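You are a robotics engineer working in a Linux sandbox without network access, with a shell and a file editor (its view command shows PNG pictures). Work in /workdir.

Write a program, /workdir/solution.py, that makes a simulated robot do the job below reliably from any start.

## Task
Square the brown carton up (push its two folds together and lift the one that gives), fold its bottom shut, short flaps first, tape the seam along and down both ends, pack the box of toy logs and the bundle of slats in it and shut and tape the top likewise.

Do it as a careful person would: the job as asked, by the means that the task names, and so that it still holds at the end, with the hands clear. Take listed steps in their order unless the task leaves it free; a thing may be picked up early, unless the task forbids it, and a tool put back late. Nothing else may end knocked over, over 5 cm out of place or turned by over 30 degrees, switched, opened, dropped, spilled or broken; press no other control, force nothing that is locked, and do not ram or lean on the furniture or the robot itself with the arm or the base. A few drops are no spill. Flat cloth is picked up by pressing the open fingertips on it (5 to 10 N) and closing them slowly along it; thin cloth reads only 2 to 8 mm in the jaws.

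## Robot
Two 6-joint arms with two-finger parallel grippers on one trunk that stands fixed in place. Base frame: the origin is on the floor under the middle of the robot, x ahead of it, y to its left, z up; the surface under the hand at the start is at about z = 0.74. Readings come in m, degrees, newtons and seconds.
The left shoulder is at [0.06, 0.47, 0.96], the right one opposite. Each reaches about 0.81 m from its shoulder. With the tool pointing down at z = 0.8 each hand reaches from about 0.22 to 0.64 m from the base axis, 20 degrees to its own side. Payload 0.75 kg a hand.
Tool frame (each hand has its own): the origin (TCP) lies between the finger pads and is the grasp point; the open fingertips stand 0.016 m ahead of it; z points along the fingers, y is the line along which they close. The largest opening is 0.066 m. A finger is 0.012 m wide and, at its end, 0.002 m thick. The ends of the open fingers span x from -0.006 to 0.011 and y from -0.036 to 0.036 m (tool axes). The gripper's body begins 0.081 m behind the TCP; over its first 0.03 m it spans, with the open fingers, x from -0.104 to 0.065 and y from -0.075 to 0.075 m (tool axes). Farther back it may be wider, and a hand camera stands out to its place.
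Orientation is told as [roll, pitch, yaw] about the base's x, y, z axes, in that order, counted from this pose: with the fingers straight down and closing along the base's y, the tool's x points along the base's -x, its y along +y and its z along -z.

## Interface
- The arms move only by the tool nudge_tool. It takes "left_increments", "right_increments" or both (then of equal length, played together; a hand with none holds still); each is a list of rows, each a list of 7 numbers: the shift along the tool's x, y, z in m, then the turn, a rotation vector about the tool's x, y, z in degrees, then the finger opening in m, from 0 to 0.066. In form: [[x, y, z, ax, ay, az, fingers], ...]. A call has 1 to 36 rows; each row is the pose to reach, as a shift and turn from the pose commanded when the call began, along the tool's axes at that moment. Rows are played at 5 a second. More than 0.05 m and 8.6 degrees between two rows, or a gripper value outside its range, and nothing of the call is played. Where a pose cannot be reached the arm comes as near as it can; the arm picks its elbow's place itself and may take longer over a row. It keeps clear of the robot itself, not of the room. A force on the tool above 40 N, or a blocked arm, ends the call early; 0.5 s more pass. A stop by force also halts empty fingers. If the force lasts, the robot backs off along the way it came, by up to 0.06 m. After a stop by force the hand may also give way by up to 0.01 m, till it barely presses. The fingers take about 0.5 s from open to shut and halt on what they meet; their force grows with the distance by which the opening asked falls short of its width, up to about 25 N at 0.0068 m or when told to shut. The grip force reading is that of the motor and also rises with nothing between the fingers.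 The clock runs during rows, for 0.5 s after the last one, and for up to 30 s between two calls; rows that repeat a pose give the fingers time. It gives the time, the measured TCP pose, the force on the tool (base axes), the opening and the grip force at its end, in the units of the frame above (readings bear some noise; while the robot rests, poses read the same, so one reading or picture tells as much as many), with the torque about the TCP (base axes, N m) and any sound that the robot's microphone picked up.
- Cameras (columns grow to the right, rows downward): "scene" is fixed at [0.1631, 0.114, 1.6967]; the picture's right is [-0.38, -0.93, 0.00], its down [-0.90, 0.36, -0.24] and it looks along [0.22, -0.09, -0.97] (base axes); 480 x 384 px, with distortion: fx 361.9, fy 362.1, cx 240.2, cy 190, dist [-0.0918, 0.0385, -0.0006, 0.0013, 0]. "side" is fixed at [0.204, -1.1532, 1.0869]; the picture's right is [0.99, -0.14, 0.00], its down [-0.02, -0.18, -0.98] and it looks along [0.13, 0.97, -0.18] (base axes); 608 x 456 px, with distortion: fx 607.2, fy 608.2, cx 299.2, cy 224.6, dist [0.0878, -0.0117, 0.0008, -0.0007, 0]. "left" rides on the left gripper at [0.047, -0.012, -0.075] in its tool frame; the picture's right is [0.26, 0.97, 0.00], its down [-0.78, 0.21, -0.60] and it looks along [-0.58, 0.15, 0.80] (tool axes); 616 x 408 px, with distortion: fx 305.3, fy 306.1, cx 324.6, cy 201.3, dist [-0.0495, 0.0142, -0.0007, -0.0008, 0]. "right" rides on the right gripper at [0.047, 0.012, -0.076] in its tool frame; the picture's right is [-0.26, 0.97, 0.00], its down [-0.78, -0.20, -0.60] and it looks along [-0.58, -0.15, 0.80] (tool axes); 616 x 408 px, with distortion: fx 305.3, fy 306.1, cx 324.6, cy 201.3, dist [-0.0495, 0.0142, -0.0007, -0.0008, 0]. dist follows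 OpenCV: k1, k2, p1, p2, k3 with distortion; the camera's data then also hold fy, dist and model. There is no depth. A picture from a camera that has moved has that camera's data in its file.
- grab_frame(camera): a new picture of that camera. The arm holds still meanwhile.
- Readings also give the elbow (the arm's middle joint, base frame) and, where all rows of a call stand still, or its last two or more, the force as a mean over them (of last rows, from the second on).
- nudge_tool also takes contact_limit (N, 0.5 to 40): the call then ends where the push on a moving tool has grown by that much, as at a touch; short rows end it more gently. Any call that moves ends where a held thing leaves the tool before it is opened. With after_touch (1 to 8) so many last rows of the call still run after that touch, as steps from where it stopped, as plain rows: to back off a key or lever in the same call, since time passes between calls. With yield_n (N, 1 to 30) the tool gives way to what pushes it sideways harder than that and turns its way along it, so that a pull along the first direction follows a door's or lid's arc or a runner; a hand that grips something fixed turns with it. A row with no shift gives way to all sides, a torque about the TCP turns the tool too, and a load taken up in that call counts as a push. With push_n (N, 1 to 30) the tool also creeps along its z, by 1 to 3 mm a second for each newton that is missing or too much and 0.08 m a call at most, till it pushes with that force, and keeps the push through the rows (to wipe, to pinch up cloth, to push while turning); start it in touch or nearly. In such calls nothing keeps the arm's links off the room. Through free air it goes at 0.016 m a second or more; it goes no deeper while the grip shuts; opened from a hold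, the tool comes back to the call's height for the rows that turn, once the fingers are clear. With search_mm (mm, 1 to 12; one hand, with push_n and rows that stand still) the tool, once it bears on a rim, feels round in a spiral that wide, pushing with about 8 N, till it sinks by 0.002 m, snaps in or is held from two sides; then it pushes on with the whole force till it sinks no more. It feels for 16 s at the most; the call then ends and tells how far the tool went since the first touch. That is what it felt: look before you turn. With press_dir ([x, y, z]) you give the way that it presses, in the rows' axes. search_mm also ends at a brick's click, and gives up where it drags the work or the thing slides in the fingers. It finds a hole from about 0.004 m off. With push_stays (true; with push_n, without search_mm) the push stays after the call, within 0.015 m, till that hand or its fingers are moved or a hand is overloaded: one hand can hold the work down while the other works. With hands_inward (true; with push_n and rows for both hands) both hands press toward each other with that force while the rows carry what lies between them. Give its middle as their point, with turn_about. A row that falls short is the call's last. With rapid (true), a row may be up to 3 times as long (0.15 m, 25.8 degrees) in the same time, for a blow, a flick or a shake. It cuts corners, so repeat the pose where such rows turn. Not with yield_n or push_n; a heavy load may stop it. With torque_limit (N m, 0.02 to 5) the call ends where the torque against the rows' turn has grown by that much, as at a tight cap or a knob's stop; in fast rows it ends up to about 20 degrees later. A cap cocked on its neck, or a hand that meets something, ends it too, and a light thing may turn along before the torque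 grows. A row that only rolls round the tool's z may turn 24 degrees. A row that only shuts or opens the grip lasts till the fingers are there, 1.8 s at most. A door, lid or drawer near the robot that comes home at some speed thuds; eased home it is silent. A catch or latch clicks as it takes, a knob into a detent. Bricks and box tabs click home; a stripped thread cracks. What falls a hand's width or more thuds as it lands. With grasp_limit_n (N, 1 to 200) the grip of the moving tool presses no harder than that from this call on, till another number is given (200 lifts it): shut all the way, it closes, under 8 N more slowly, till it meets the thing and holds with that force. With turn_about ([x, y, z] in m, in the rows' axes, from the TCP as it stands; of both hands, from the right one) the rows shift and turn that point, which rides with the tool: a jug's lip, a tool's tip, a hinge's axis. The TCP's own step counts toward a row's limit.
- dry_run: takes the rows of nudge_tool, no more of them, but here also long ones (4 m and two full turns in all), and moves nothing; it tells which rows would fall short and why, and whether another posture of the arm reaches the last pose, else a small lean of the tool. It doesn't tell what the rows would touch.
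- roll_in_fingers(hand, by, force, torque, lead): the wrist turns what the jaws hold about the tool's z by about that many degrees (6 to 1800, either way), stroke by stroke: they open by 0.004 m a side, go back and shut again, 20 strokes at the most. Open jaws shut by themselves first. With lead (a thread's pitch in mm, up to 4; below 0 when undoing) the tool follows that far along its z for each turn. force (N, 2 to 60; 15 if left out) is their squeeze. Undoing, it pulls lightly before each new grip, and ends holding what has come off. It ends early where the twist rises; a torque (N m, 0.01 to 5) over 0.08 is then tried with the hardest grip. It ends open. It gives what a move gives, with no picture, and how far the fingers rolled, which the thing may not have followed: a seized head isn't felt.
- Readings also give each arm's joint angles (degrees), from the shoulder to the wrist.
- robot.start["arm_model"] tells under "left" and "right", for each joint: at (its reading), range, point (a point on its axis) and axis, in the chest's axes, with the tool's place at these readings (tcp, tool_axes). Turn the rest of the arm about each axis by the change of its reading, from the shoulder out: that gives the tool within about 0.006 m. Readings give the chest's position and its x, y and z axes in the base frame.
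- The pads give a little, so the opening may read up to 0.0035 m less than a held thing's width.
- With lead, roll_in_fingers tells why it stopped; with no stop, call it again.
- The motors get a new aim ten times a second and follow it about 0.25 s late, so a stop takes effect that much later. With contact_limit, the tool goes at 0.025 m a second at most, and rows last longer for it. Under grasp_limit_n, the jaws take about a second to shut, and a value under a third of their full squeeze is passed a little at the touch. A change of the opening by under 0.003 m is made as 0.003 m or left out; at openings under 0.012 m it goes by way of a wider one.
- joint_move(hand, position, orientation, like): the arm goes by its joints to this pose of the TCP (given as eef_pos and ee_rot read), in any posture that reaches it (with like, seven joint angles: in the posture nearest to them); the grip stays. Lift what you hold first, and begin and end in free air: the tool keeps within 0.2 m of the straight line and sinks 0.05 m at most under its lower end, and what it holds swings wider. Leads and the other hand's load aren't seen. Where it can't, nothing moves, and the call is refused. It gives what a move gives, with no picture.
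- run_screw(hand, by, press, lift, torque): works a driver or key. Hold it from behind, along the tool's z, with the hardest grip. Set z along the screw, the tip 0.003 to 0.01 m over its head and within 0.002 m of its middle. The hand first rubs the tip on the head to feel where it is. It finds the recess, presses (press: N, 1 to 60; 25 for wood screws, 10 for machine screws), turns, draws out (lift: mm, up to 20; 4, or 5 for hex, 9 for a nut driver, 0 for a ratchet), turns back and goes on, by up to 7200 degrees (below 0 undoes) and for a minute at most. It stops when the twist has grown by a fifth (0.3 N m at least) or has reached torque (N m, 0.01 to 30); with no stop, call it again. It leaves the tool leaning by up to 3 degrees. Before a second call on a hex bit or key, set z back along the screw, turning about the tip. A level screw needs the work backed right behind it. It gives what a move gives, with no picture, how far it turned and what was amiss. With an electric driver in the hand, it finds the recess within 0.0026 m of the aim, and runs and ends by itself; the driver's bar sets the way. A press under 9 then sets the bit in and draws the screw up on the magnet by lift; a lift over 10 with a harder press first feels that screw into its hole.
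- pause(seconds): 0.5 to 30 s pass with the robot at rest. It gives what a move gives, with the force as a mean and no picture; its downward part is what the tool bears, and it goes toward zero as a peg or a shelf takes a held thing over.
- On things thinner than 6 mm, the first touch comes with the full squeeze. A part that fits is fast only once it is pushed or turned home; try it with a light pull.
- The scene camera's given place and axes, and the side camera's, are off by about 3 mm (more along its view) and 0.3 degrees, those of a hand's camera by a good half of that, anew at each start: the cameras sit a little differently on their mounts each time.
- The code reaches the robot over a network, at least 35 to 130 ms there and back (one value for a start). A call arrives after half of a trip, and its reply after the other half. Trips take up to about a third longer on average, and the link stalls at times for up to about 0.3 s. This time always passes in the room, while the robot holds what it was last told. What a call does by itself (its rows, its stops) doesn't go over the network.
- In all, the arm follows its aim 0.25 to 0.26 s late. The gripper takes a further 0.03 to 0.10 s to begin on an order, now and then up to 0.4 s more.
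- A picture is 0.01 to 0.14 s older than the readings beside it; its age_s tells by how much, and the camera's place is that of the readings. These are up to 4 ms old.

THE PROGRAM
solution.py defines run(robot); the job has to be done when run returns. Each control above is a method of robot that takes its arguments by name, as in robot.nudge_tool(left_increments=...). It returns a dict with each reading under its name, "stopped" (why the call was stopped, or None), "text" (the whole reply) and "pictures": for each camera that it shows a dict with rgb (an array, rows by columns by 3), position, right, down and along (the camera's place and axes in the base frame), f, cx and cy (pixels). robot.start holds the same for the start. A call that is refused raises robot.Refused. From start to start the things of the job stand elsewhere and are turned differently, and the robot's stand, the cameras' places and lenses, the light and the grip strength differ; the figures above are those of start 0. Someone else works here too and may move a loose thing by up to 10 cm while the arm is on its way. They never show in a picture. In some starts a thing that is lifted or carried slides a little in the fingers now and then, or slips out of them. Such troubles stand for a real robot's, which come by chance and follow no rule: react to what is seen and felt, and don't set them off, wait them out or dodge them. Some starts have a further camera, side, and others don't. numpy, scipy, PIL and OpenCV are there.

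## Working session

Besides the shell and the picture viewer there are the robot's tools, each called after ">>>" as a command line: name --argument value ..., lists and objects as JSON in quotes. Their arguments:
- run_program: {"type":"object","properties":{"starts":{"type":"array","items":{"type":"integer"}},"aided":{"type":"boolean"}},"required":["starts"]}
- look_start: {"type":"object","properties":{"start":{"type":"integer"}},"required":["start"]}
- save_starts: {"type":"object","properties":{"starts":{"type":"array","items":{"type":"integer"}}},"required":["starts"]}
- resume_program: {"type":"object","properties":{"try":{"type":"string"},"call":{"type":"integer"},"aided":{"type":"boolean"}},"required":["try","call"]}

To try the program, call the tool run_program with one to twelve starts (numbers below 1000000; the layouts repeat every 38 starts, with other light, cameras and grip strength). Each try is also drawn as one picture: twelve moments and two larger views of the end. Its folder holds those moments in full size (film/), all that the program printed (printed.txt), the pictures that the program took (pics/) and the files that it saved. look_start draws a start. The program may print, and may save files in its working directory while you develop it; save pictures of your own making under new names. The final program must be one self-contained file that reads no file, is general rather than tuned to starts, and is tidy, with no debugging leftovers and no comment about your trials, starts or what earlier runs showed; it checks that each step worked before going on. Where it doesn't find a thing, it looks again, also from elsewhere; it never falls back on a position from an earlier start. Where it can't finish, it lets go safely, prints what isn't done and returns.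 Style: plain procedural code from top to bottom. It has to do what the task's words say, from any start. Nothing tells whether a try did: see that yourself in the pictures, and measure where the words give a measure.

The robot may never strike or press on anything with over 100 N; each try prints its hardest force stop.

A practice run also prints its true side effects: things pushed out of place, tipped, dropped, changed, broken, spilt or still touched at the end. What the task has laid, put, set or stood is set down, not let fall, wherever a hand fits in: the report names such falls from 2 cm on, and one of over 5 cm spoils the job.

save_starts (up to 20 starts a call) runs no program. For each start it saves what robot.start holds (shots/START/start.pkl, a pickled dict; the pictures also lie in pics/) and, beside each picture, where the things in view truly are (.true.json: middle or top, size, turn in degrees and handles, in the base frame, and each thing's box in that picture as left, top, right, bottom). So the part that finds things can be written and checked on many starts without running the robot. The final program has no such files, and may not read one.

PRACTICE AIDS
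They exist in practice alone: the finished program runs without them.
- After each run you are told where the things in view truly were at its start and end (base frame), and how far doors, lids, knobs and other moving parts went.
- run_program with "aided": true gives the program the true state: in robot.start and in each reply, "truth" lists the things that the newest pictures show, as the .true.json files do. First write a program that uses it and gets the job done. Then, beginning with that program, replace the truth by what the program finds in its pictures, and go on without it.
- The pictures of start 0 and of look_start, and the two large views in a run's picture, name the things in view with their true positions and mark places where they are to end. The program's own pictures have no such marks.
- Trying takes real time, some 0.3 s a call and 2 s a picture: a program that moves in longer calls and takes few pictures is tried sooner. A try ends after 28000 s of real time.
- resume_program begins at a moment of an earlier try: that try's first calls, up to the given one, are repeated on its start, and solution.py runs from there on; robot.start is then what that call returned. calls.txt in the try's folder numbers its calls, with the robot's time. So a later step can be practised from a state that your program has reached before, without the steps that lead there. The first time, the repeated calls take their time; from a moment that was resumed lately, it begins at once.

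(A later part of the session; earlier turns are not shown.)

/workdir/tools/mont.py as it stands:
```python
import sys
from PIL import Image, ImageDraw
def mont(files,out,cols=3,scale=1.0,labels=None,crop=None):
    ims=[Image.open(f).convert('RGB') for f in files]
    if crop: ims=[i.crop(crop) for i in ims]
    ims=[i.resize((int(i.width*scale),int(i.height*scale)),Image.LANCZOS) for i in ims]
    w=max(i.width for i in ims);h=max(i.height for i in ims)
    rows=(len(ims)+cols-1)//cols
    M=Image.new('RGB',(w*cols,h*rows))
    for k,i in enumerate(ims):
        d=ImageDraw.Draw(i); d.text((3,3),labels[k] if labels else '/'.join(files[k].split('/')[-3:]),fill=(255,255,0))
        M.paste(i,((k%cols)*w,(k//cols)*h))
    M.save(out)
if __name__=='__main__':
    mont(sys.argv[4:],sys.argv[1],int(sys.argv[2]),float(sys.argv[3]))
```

View /workdir/v/o0.png

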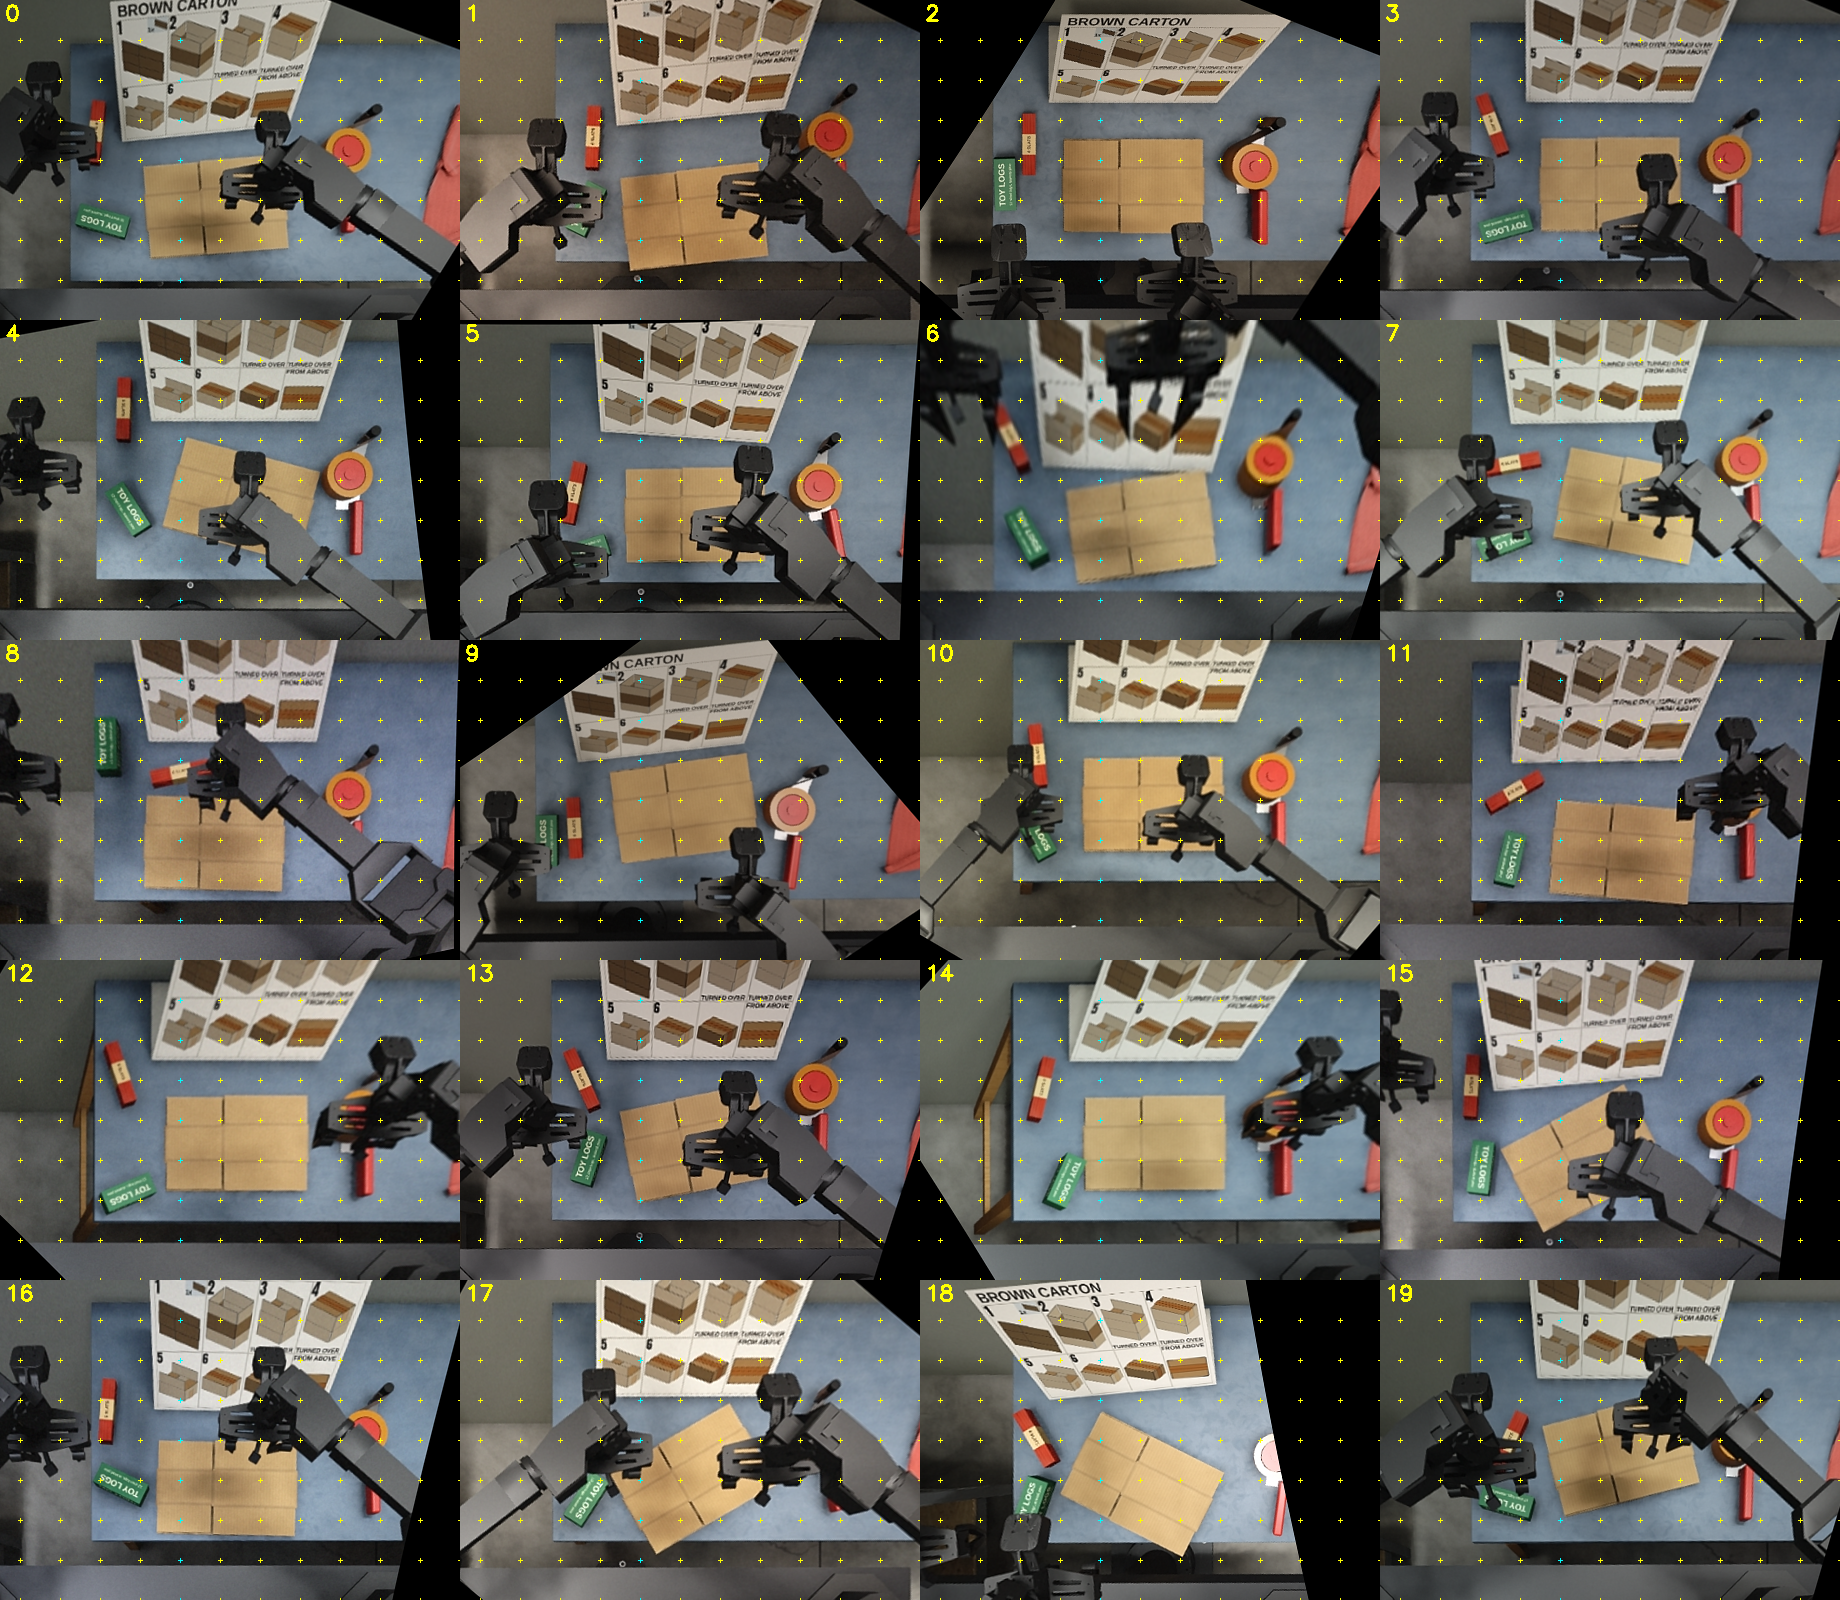

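View /workdir/v/o1.png

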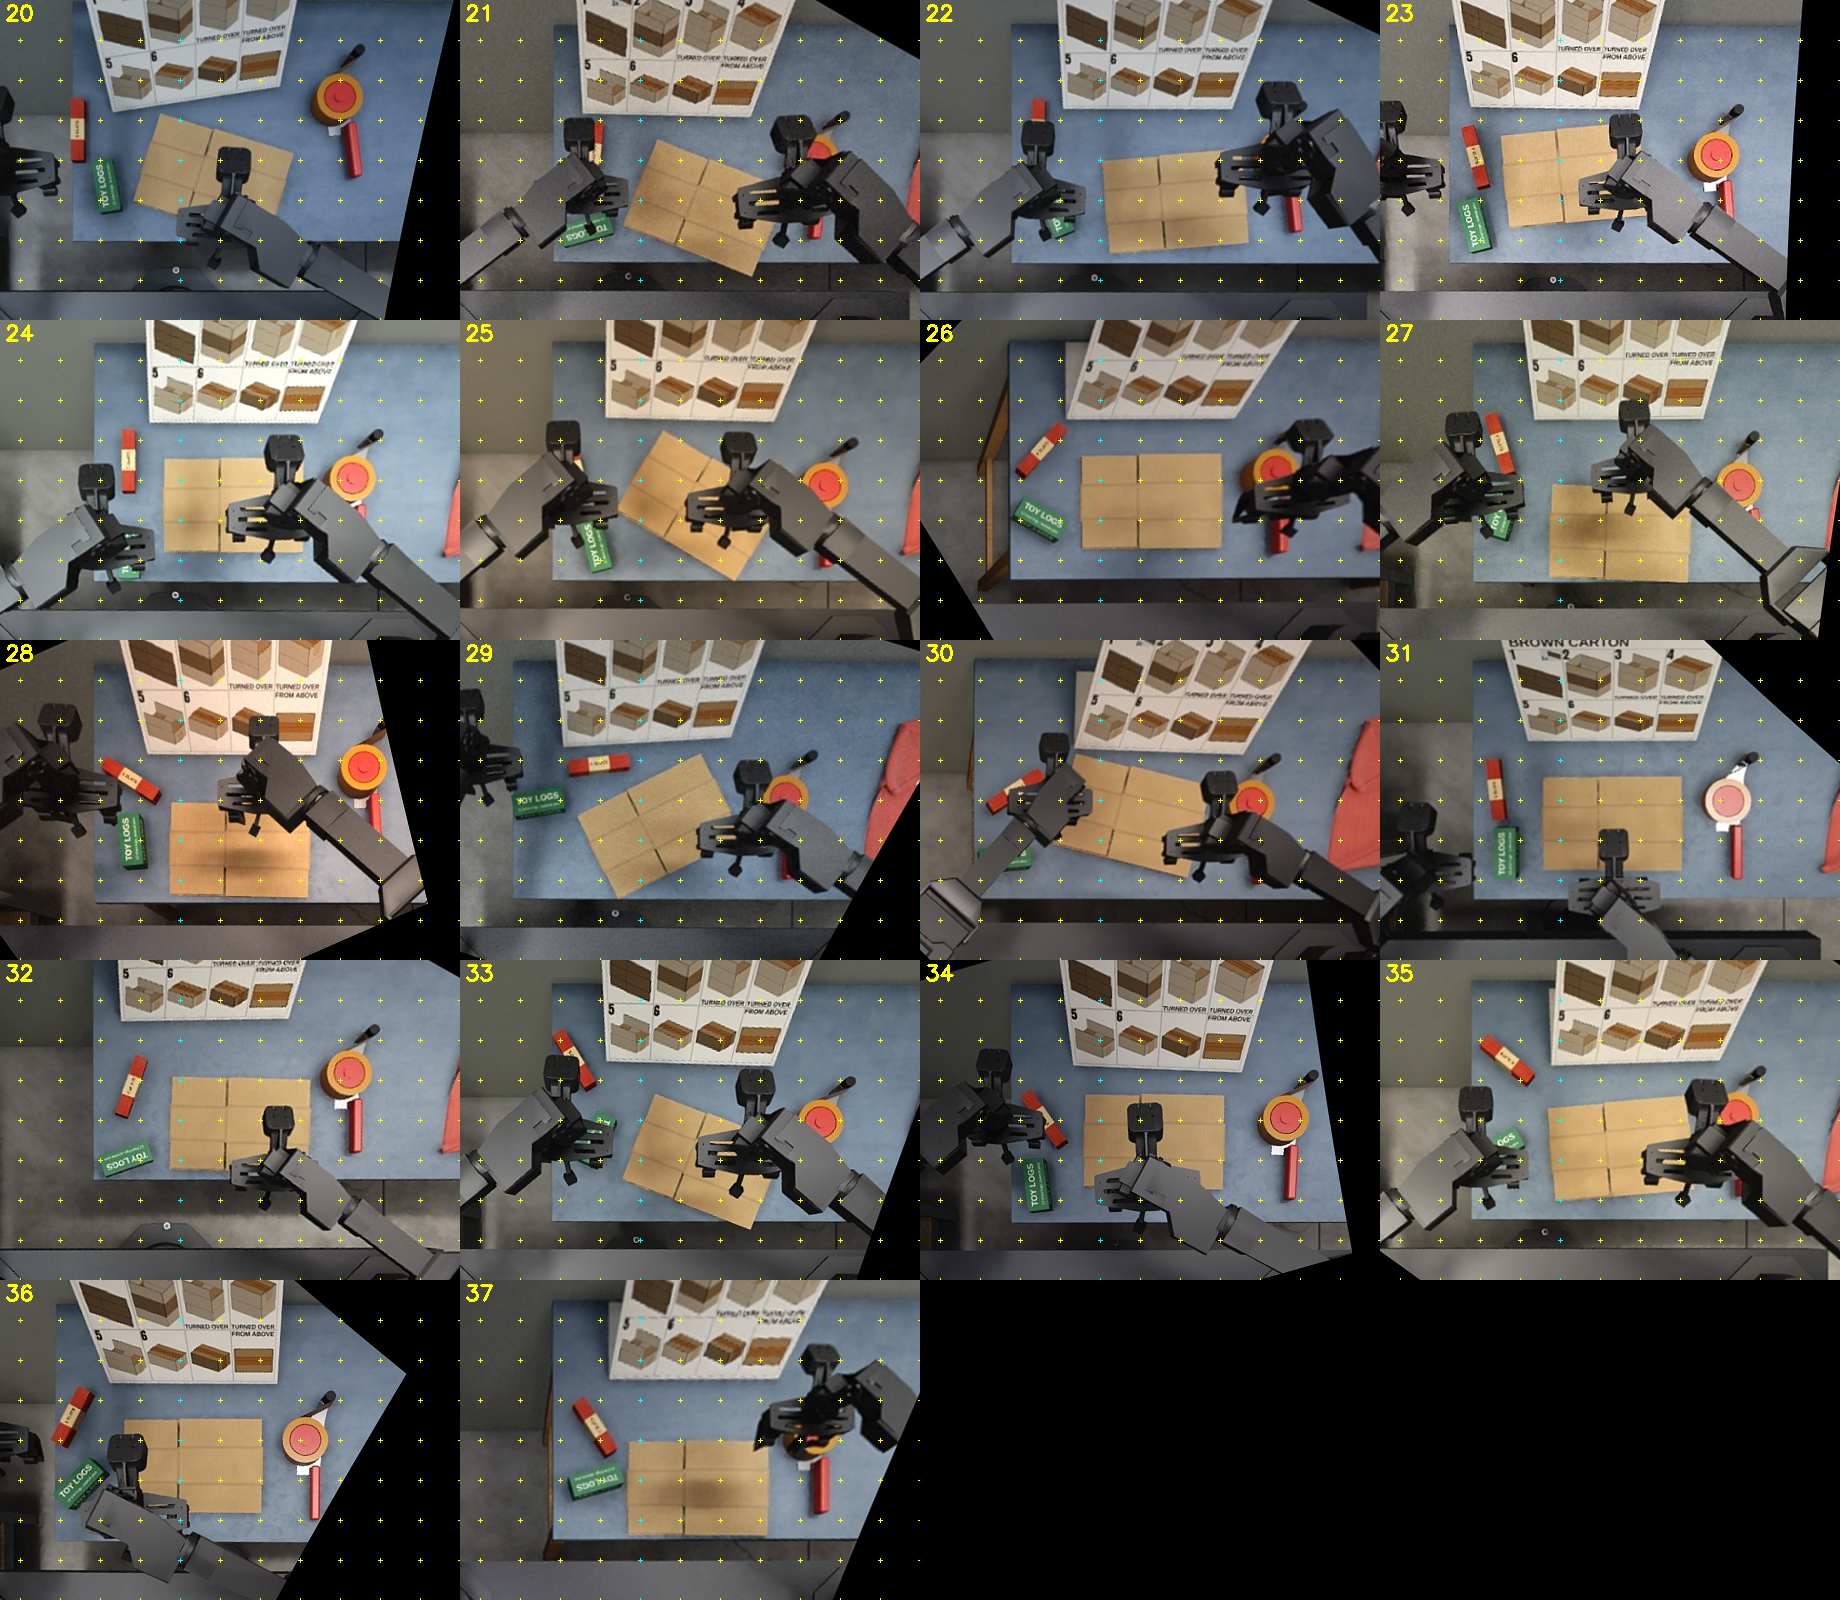

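```bash
cd /workdir; cat > solution.py <<'E'
import numpy as np, time
from scipy.spatial.transform import Rotation as Rot
R0=np.diag([-1.,1,-1])
def pose(r,h):
    return np.array(r[h+'_eef_pos']), Rot.from_euler('xyz',r[h+'_ee_rot'],degrees=True).as_matrix()@R0
def run(robot):
    print([a for a in dir(robot) if not a.startswith('_')])
    r=robot.start
    cmd={h:pose(r,h) for h in('left','right')}
    def go(h,p,R,g=0.066,**kw):
        p0,Rc=cmd[h]
        d=Rc.T@(np.array(p)-p0); rv=Rot.from_matrix(Rc.T@R).as_rotvec(degrees=True)
        n=int(max(np.linalg.norm(d)/0.03,np.linalg.norm(rv)/7))+1
        rows=[list(d*k/n)+list(rv*k/n)+[g] for k in range(1,n+1)]
        t=time.time()
        r=robot.nudge_tool(**{h+'_increments':rows},**kw)
        cmd[h]=(np.array(p),R)
        print('cmd',p,'real',time.time()-t, list(r.keys()), list(r['pictures']))
        print(r['text'])
        return r
    def E(r,p,y): return Rot.from_euler('xyz',[r,p,y],degrees=True).as_matrix()@R0
    go('right',[0.40,-0.36,0.95],E(0,0,0))
    t=time.time(); r=robot.grab_frame(camera='right'); print(time.time()-t, r['text'], r.keys())
    go('right',[0.50,-0.36,0.86],E(0,15,0))
    r=robot.grab_frame(camera='right')
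    go('right',[0.55,-0.30,0.86],E(0,20,-50))
    r=robot.grab_frame(camera='right')
    go('right',[0.55,-0.44,0.86],E(0,10,60))
    r=robot.grab_frame(camera='right')
    r=robot.grab_frame(camera='scene')
    r=robot.grab_frame(camera='side')
    go('right',[0.40,-0.36,0.95],E(0,0,0))
    go('left',[0.48,0.0,0.98],E(0,-10,0))
    r=robot.grab_frame(camera='left')
    print(robot.dry_run(left_increments=[[0,0,0.1,0,0,0,0.066],[-0.4,0,0.1,0,0,0,0.066]]))
    print(robot.pause(seconds=1)['text'])
E
```

```text
(no output)
```

>>> run_program --starts '[2]' --aided true

```text
start 2: the program ran to its end; ended at 17 s after 15 calls; force stops 0; side effects: none; picture: runs/003_start2/film.png
truly, at the start (base frame, m): brown carton middle [0.437, -0.01, 0.742], turned -90.0 degrees; box of toy logs middle [0.446, 0.238, 0.761], turned 2.0 degrees; brown carton inside top [0.397, -0.01, 0.813], turned -90.0 degrees; bundle of slats middle [0.542, 0.18, 0.755], turned 0.0 degrees; brown carton front bottom flap middle [0.356, -0.01, 0.742], turned to 0.0 degrees (shut 90.0, open 0.0); brown carton left bottom flap middle [0.36, 0.025, 0.748], turned to 0.0 degrees (shut 90.0, open 0.0); brown carton back bottom flap middle [0.356, -0.15, 0.751], turned to 0.0 degrees (shut 90.0, open 0.0); brown carton left wall middle [0.437, 0.025, 0.748], turned to 2.0 degrees (shut 90.0, open 0.0); brown carton back wall middle [0.437, -0.15, 0.751], turned to 178.0 degrees (shut 90.0, open 0.0); brown carton left top flap middle [0.514, 0.025, 0.748], turned to 0.0 degrees (shut 90.0, open 0.0); brown carton front top flap middle [0.518, -0.01, 0.742], turned to 0.0 degrees (shut 90.0, open 0.0); brown carton back top flap middle [0.518, -0.15, 0.751], turned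 to 0.0 degrees (shut 90.0, open 0.0); red tape gun middle [0.456, -0.364, 0.769], turned 0.0 degrees; carton leaflet middle [0.741, -0.08, 0.873], turned -90.0 degrees
truly, at the end (base frame, m): brown carton middle [0.437, -0.01, 0.742], turned -90.0 degrees; box of toy logs middle [0.446, 0.238, 0.761], turned 2.0 degrees; brown carton inside top [0.397, -0.01, 0.813], turned -90.0 degrees; bundle of slats middle [0.542, 0.18, 0.755], turned 0.0 degrees; red tape gun middle [0.456, -0.364, 0.769], turned 0.0 degrees; brown carton left wall middle [0.437, 0.025, 0.748], turned to 2.0 degrees (shut 90.0, open 0.0); brown carton left top flap middle [0.514, 0.025, 0.748], turned to 0.0 degrees (shut 90.0, open 0.0); brown carton right wall middle [0.437, -0.185, 0.744], turned to 2.0 degrees (shut 90.0, open 0.0); brown carton left bottom flap middle [0.36, 0.025, 0.748], turned to 0.0 degrees (shut 90.0, open 0.0); brown carton right bottom flap middle [0.36, -0.185, 0.744], turned to -0.0 degrees (shut 90.0, open 0.0); brown carton front top flap middle [0.518, -0.01, 0.742], turned to 0.0 degrees (shut 90.0, open 0.0); brown carton front bottom flap middle [0.356, -0.01, 0.742], turned to 0.0 degrees (shut 90.0, open 0.0); brown carton back wall middle [0.437, -0.15, 0.751], turned to 178.0 degrees (shut 90.0, open 0.0); brown carton back bottom flap middle [0.356, -0.15, 0.751], turned to 0.0 degrees (shut 90.0, open 0.0); brown carton back top flap middle [0.518, -0.15, 0.751], turned to 0.0 degrees (shut 90.0, open 0.0); carton leaflet middle [0.741, -0.08, 0.873], turned -90.0 degrees
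truly, parts that move: brown carton front bottom flap turns from 90 (shut) to 0 (open) degrees: 0 at the start, 0 to 0 on the way, 0 at the end; brown carton left bottom flap turns from 90 (shut) to 0 (open) degrees: 0 at the start, 0 to 0 on the way, 0 at the end; brown carton back bottom flap turns from 90 (shut) to 0 (open) degrees: 0 at the start, 0 to 0 on the way, 0 at the end; brown carton left wall turns from 90 (shut) to 0 (open) degrees: 2 at the start, 2 to 2 on the way, 2 at the end; brown carton back wall turns from 90 (shut) to 0 (open) degrees: 178 at the start, 178 to 178 on the way, 178 at the end; brown carton left top flap turns from 90 (shut) to 0 (open) degrees: 0 at the start, 0 to 0 on the way, 0 at the end; brown carton front top flap turns from 90 (shut) to 0 (open) degrees: 0 at the start, 0 to 0 on the way, 0 at the end; brown carton back top flap turns from 90 (shut) to 0 (open) degrees: 0 at the start, 0 to 0 on the way, 0 at the end
now': 2.0, 'shut_open': [90.0, 0.0]}, {'name': 'brown carton left bottom flap', 'centre': [0.36, 0.025, 0.748], 'handles': [[0.332, 0.003, 0.749]], 'moves': 'turns', 'axis': [0.0, -1.0, 0.03], 'pivot': [0.395, 0.025, 0.748], 'now': 0.0, 'shut_open': [90.0, 0.0]}, {'name': 'brown carton front top flap', 'centre': [0.518, -0.01, 0.742], 'handles': [[0.546, -0.01, 0.742]], 'moves': 'turns', 'axis': [0.0, -1.0, 0.0], 'pivot': [0.483, -0.01, 0.742], 'now': 0.0, 'shut_open': [90.0, 0.0]}, {'name': 'brown carton front bottom flap', 'centre': [0.356, -0.01, 0.742], 'handles': [[0.328, 0.024, 0.742]], 'moves': 'turns', 'axis': [0.0, 1.0, 0.0], 'pivot': [0.391, -0.01, 0.742], 'now': 0.0, 'shut_open': [90.0, 0.0]}, {'name': 'brown carton back wall', 'centre': [0.437, -0.15, 0.751], 'moves': 'turns', 'axis': [-1.0, 0.0, 0.0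], 'pivot': [0.437, -0.255, 0.749], 'now': 178.0, 'shut_open': [90.0, 0.0]}, {'name': 'brown carton right top flap', 'centre': [0.515, -0.185, 0.744], 'handles': [[0.542, -0.185, 0.744]], 'moves': 'turns', 'axis': [0.0, -1.0, 0.03], 'pivot': [0.479, -0.185, 0.744], 'now': -0.0, 'shut_open': [90.0, 0.0]}, {'name': 'brown carton back bottom flap', 'centre': [0.356, -0.15, 0.751], 'handles': [[0.328, -0.184, 0.751]], 'moves': 'turns', 'axis': [0.0, -1.0, 0.0], 'pivot': [0.391, -0.15, 0.751], 'now': 0.0, 'shut_open': [90.0, 0.0]}, {'name': 'brown carton back top flap', 'centre': [0.518, -0.15, 0.751], 'handles': [[0.546, -0.15, 0.751]], 'moves': 'turns', 'axis': [0.0, 1.0, 0.0], 'pivot': [0.483, -0.15, 0.751], 'now': 0.0, 'shut_open': [90.0, 0.0]}, {'name': 'carton leaflet', 'centre': [0.741, -0.08, 0.873], 'size': [0.42, 0.193, 0.265], 'yaw': -90.0, 'tilt': 0, 'foot_top_z': [0.74, 1.005]}], 'pictures': {}}
time_s: 17.2
left_eef_pos: [0.4529, 0.0509, 0.9997]
left_ee_rot: [0.0, -7.5, 0.2]
left_ft_force: [-2.1, 3.1, -0.2]
left_mean force: [-2.91, 3.66, -0.17]
left_moment: [-0.14, -0.07, 0.0]
left_gripper_width: 0.0661
left_grasp_force: 0.0
left_joint angles: [48.8, 54.5, 0.0, 13.5, -5.9, 107.0, 47.0]
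left_elbow: [0.2441, 0.26, 1.0861]
right_eef_pos: [0.3999, -0.3609, 0.943]
right_ee_rot: [0.3, 1.2, 0.2]
right_ft_force: [7.8, 3.5, -0.2]
right_mean force: [8.41, 2.05, 0.04]
right_moment: [-0.03, 0.13, 0.02]
right_gripper_width: 0.0661
right_grasp_force: 0.1
right_joint angles: [17.5, 4.4, 0.0, 107.6, 0.7, 69.1, 17.0]
right_elbow: [0.138, -0.4449, 1.2549]
chest position: [-0.0, -0.0002, 0.9601]
chest axes: [[1.0, 0.0, 0.0], [0.0, 1.0, 0.0], [0.0, 0.0, 1.0]]
```

```bash
cd /workdir; ls -R runs/003_start2; cat runs/003_start2/calls.txt | cut -c1-200; cut -c1-420 runs/003_start2/printed.txt | grep -v '^left_\(mom\|grip\|grasp\|elbow\)\|^chest\|^right_\(mom\|grip\|grasp\|elbow\)' | head -90
```

```text
runs/003_start2:
calls.txt
film
film.png
pics
printed.txt
solution.py

runs/003_start2/film:
00_0s.png
01_0s.png
02_7s.png
03_7s.png
04_7s.png
05_11s.png
06_11s.png
07_17s.png
08_17s.png
09_17s.png
10_17s.png
11_17s.png

runs/003_start2/pics:
000_left.json
000_left.png
000_right.json
000_right.png
000_scene.json
000_scene.png
000_side.json
000_side.png
002_right.json
002_right.png
004_right.json
004_right.png
007_right.json
007_right.png
009_right.json
009_right.png
010_scene.json
010_scene.png
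011_side.json
011_side.png
014_left.json
014_left.png
1 2.8 s nudge_tool
2 2.9 s grab_frame
3 4.4 s nudge_tool
4 4.5 s grab_frame
5 6.7 s nudge_tool
6 6.7 s grab_frame
7 10.5 s nudge_tool
8 10.6 s grab_frame
9 10.7 s grab_frame
10 10.8 s grab_frame
11 13.1 s nudge_tool
12 15.5 s nudge_tool
13 15.5 s grab_frame
14 15.6 s dry_run
15 17.2 s pause
['Refused', 'start']
cmd [0.4, -0.36, 0.95] real 2.6498281955718994 ['stopped', 'text', 'time_s', 'left_eef_pos', 'left_ee_rot', 'left_ft_force', 'left_moment', 'left_gripper_width', 'left_grasp_force', 'left_joint angles', 'left_elbow', 'right_eef_pos', 'right_ee_rot', 'right_ft_force', 'right_moment', 'right_gripper_width', 'right_grasp_force', 'right_joint angles', 'right_elbow', "right joints allow a turn about the tool's z of", 'che
time_s: 2.8
left_eef_pos: [0.356, 0.2198, 1.0572]
left_ee_rot: [0.4, 0.5, -0.1]
left_ft_force: [-0.2, 1.7, -0.9]
left_joint angles: [40.2, 5.8, 0.0, 83.3, 0.0, 91.6, 40.1]
right_eef_pos: [0.3972, -0.358, 0.9449]
right_ee_rot: [0.3, 1.1, -0.1]
right_ft_force: [9.6, 3.4, 1.0]
right_joint angles: [18.0, 3.9, 0.0, 107.7, 0.7, 69.4, 17.8]
right joints allow a turn about the tool's z of: [150.0, -190.0]
1.3023111820220947 taken dict_keys(['stopped', 'text', 'taken', 'truth', 'pictures'])
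cmd [0.5, -0.36, 0.86] real 1.8173518180847168 ['stopped', 'text', 'time_s', 'left_eef_pos', 'left_ee_rot', 'left_ft_force', 'left_moment', 'left_gripper_width', 'left_grasp_force', 'left_joint angles', 'left_elbow', 'right_eef_pos', 'right_ee_rot', 'right_ft_force', 'right_moment', 'right_gripper_width', 'right_grasp_force', 'right_joint angles', 'right_elbow', "right joints allow a turn about the tool's z of", 'che
time_s: 4.4
left_eef_pos: [0.356, 0.2198, 1.0572]
left_ee_rot: [0.4, 0.5, -0.1]
left_ft_force: [-0.1, 1.1, 0.0]
left_joint angles: [40.2, 5.8, 0.0, 83.2, 0.0, 91.6, 40.1]
right_eef_pos: [0.4967, -0.3589, 0.8624]
right_ee_rot: [0.9, 14.9, 0.4]
right_ft_force: [-11.7, -2.4, -0.1]
right_joint angles: [12.5, 35.4, 0.0, 77.0, 4.0, 82.0, 11.1]
right joints allow a turn about the tool's z of: [160.0, -180.0]
cmd [0.55, -0.3, 0.86] real 2.3452887535095215 ['stopped', 'text', 'time_s', 'left_eef_pos', 'left_ee_rot', 'left_ft_force', 'left_moment', 'left_gripper_width', 'left_grasp_force', 'left_joint angles', 'left_elbow', 'right_eef_pos', 'right_ee_rot', 'right_ft_force', 'right_moment', 'right_gripper_width', 'right_grasp_force', 'right_joint angles', 'right_elbow', "right joints allow a turn about the tool's z of", 'che
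time_s: 6.7
left_eef_pos: [0.356, 0.2198, 1.0573]
left_ee_rot: [0.5, 0.5, -0.1]
left_ft_force: [-0.8, 0.9, 0.0]
left_joint angles: [40.2, 5.8, 0.0, 83.2, 0.0, 91.6, 40.1]
right_eef_pos: [0.5475, -0.3012, 0.8626]
right_ee_rot: [0.4, 20.6, -49.6]
right_ft_force: [-13.9, -2.8, 0.3]
right_joint angles: [12.1, 45.2, 0.0, 60.2, 18.4, 84.7, 58.4]
right joints allow a turn about the tool's z of: [110.0, -230.0]
cmd [0.55, -0.44, 0.86] real 3.489957332611084 ['stopped', 'text', 'time_s', 'left_eef_pos', 'left_ee_rot', 'left_ft_force', 'left_moment', 'left_gripper_width', 'left_grasp_force', 'left_joint angles', 'left_elbow', 'right_eef_pos', 'right_ee_rot', 'right_ft_force', 'right_moment', 'right_gripper_width', 'right_grasp_force', 'right_joint angles', 'right_elbow', "right joints allow a turn about the tool's z of", 'che
time_s: 10.5
left_eef_pos: [0.356, 0.2197, 1.0573]
left_ee_rot: [0.5, 0.5, -0.1]
left_ft_force: [-1.6, 1.0, -0.8]
left_joint angles: [40.2, 5.9, 0.0, 83.2, 0.0, 91.6, 40.1]
right_eef_pos: [0.547, -0.4365, 0.8436]
right_ee_rot: [2.2, 10.3, 59.8]
right_ft_force: [15.0, 2.0, -2.0]
right_joint angles: [6.8, 39.6, 0.0, 72.5, -7.2, 75.9, -50.7]
right joints allow a turn about the tool's z of: [220.0, -120.0]
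cmd [0.4, -0.36, 0.95] real 2.5962905883789062 ['stopped', 'text', 'time_s', 'left_eef_pos', 'left_ee_rot', 'left_ft_force', 'left_moment', 'left_gripper_width', 'left_grasp_force', 'left_joint angles', 'left_elbow', 'right_eef_pos', 'right_ee_rot', 'right_ft_force', 'right_moment', 'right_gripper_width', 'right_grasp_force', 'right_joint angles', 'right_elbow', "right joints allow a turn about the tool's z of", 'che
time_s: 13.1
left_eef_pos: [0.356, 0.2197, 1.0573]
left_ee_rot: [0.5, 0.5, -0.1]
left_ft_force: [0.2, 0.9, 0.4]
left_joint angles: [40.2, 5.9, 0.0, 83.2, 0.0, 91.7, 40.1]
right_eef_pos: [0.4012, -0.361, 0.9431]
right_ee_rot: [0.3, 1.1, 0.2]
right_ft_force: [8.9, 2.6, 1.2]
right_joint angles: [17.3, 4.6, 0.0, 107.2, 0.7, 69.2, 16.8]
right joints allow a turn about the tool's z of: [150.0, -190.0]
cmd [0.48, 0.0, 0.98] real 2.292599678039551 ['stopped', 'text', 'time_s', 'left_eef_pos', 'left_ee_rot', 'left_ft_force', 'left_moment', 'left_gripper_width', 'left_grasp_force', 'left_joint angles', 'left_elbow', 'left hand out of reach, approached as far as the arm can', 'right_eef_pos', 'right_ee_rot', 'right_ft_force', 'right_moment', 'right_gripper_width', 'right_grasp_force', 'right_joint angles', 'right_elbow
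time_s: 15.5
left_eef_pos: [0.4529, 0.0511, 0.9994]
left_ee_rot: [0.0, -7.5, 0.2]
left_ft_force: [-3.1, 3.9, -0.4]
left_joint angles: [48.8, 54.5, 0.0, 13.6, -5.9, 106.9, 47.0]
left hand out of reach, approached as far as the arm can: row 8 (row 8: the arm is stretched; short by 0.03 m and 1.0 degrees)
right_eef_pos: [0.4002, -0.3609, 0.943]
right_ee_rot: [0.3, 1.2, 0.2]
right_ft_force: [9.5, 3.5, 0.8]
right_joint angles: [17.4, 4.4, 0.0, 107.5, 0.7, 69.2, 17.0]
left joints allow a turn about the tool's z of: [220.0, -120.0]
{'stopped': None, 'text': 'left hand would fall short: row 2 (row 2: the arm is stretched; short by 0.365 m and 0.0 degrees; no clear posture reaches the last pose from here)', 'left hand would fall short': 'row 2 (row 2: the arm is stretched; short by 0.365 m and 0.0 degrees; no clear posture reaches the last pose from here)', 'truth': [{'name': 'brown carton', 'centre': [0.437, -0.01, 0.742], 'size': [0.21, 0.091, 
time_s: 17.2
left_eef_pos: [0.4529, 0.0509, 0.9997]
left_ee_rot: [0.0, -7.5, 0.2]
left_ft_force: [-2.1, 3.1, -0.2]
left_mean force: [-2.91, 3.66, -0.17]
left_joint angles: [48.8, 54.5, 0.0, 13.5, -5.9, 107.0, 47.0]
right_eef_pos: [0.3999, -0.3609, 0.943]
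right_ee_rot: [0.3, 1.2, 0.2]
right_ft_force: [7.8, 3.5, -0.2]
right_mean force: [8.41, 2.05, 0.04]
right_joint angles: [17.5, 4.4, 0.0, 107.6, 0.7, 69.1, 17.0]
```

View /workdir/runs/003_start2/film.png

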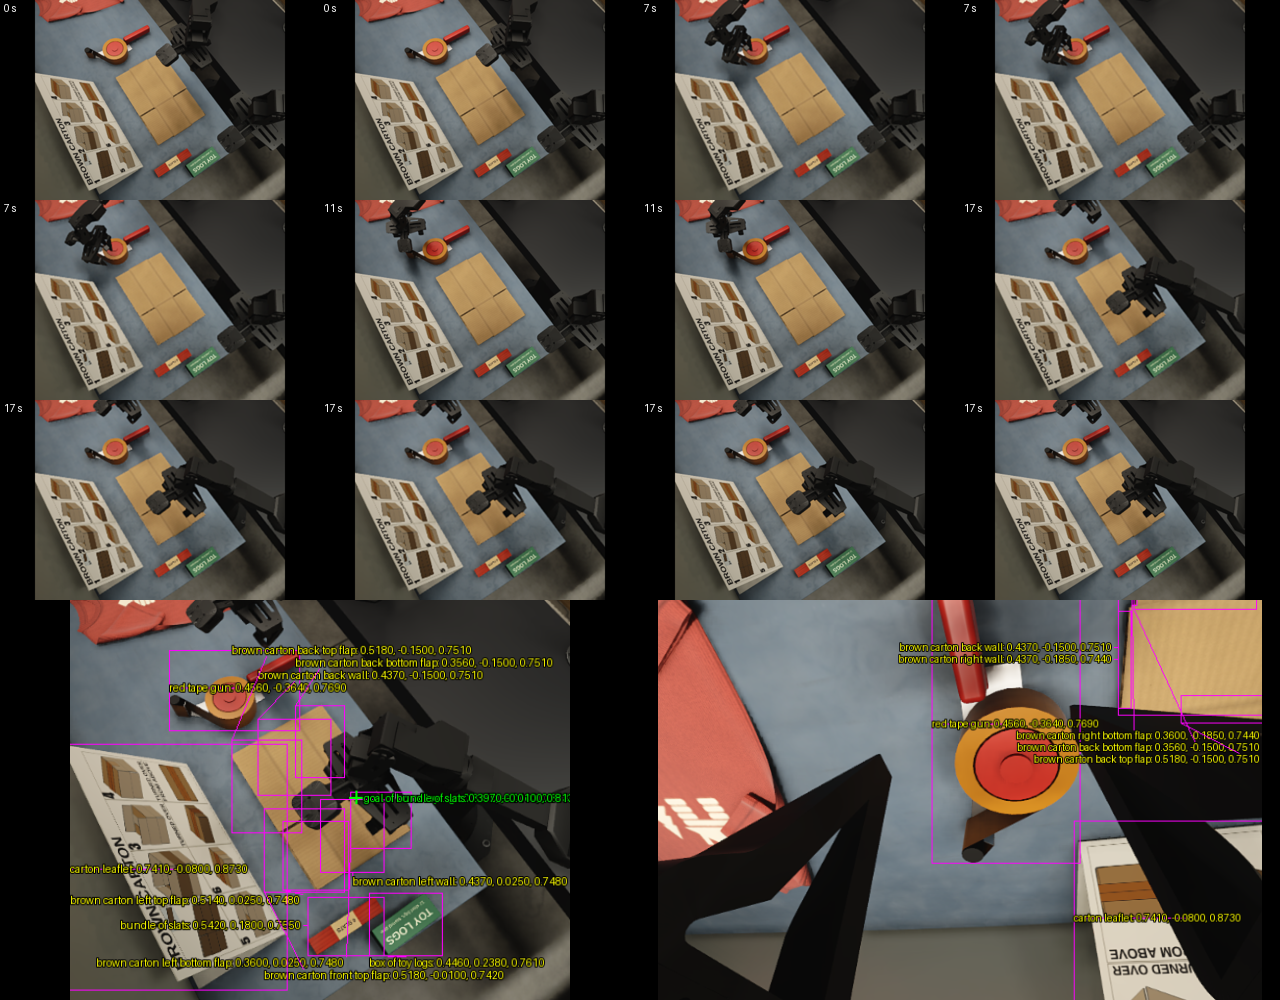

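```bash
cd /workdir; P=runs/003_start2/pics; python3 tools/mont.py v/a.png 2 1.5 $P/004_right.png $P/007_right.png $P/009_right.png $P/014_left.png; python3 -c "
from PIL import Image
i=Image.open('shots/0/pics/000_side.png').crop((295,305,575,405)).resize((1680,600),Image.LANCZOS); i.save('v/b.png')"
```

```text
(no output)
```

View /workdir/v/a.png

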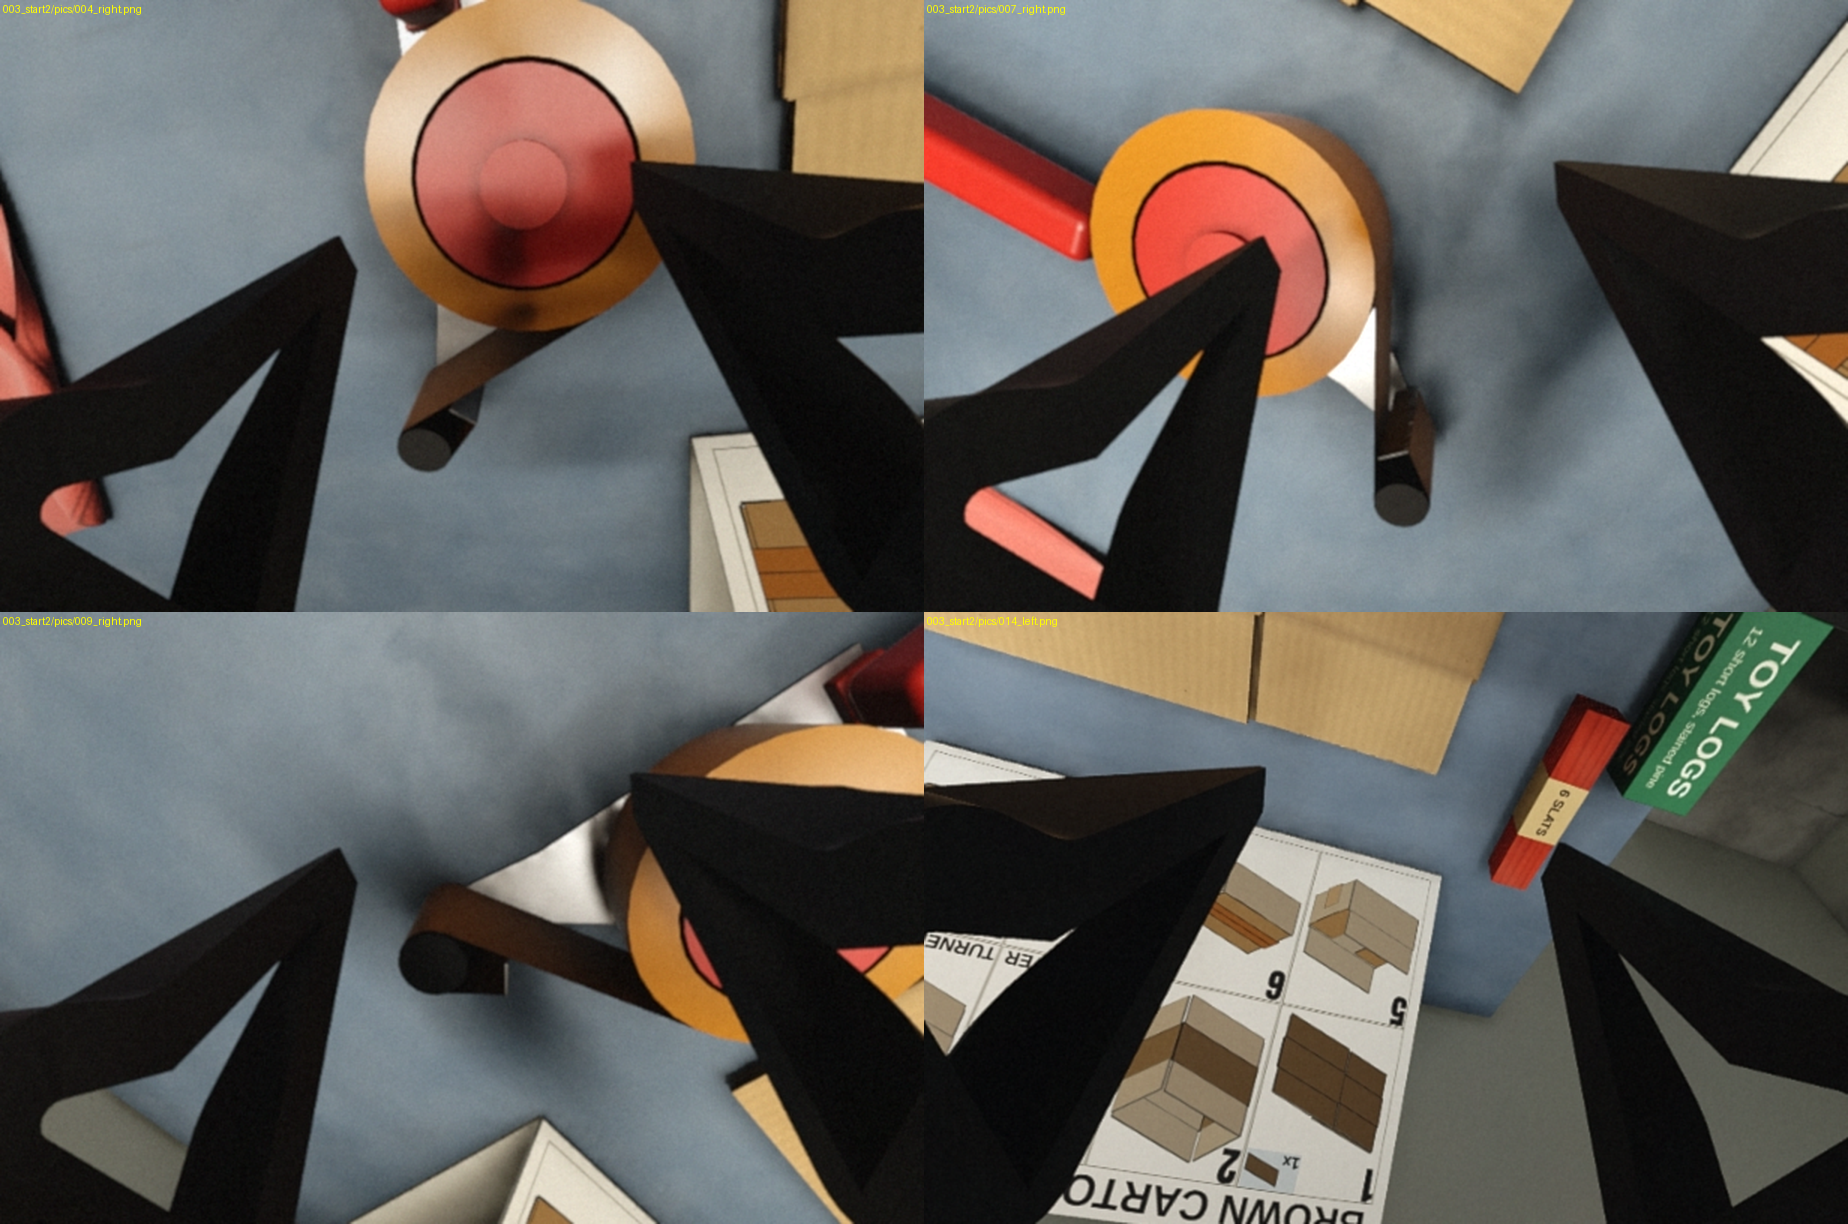

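```bash
cd /workdir; python3 tools/mont.py v/a.png 3 1 $(for i in 2 4 8 12 18 20 6 5 13; do echo shots/$i/pics/000_side.png; done); python3 tools/mont.py v/b.png 3 1 $(for i in 4 8 16 27 28 19; do echo shots/$i/pics/000_right.png; done)
```

```text
(no output)
```

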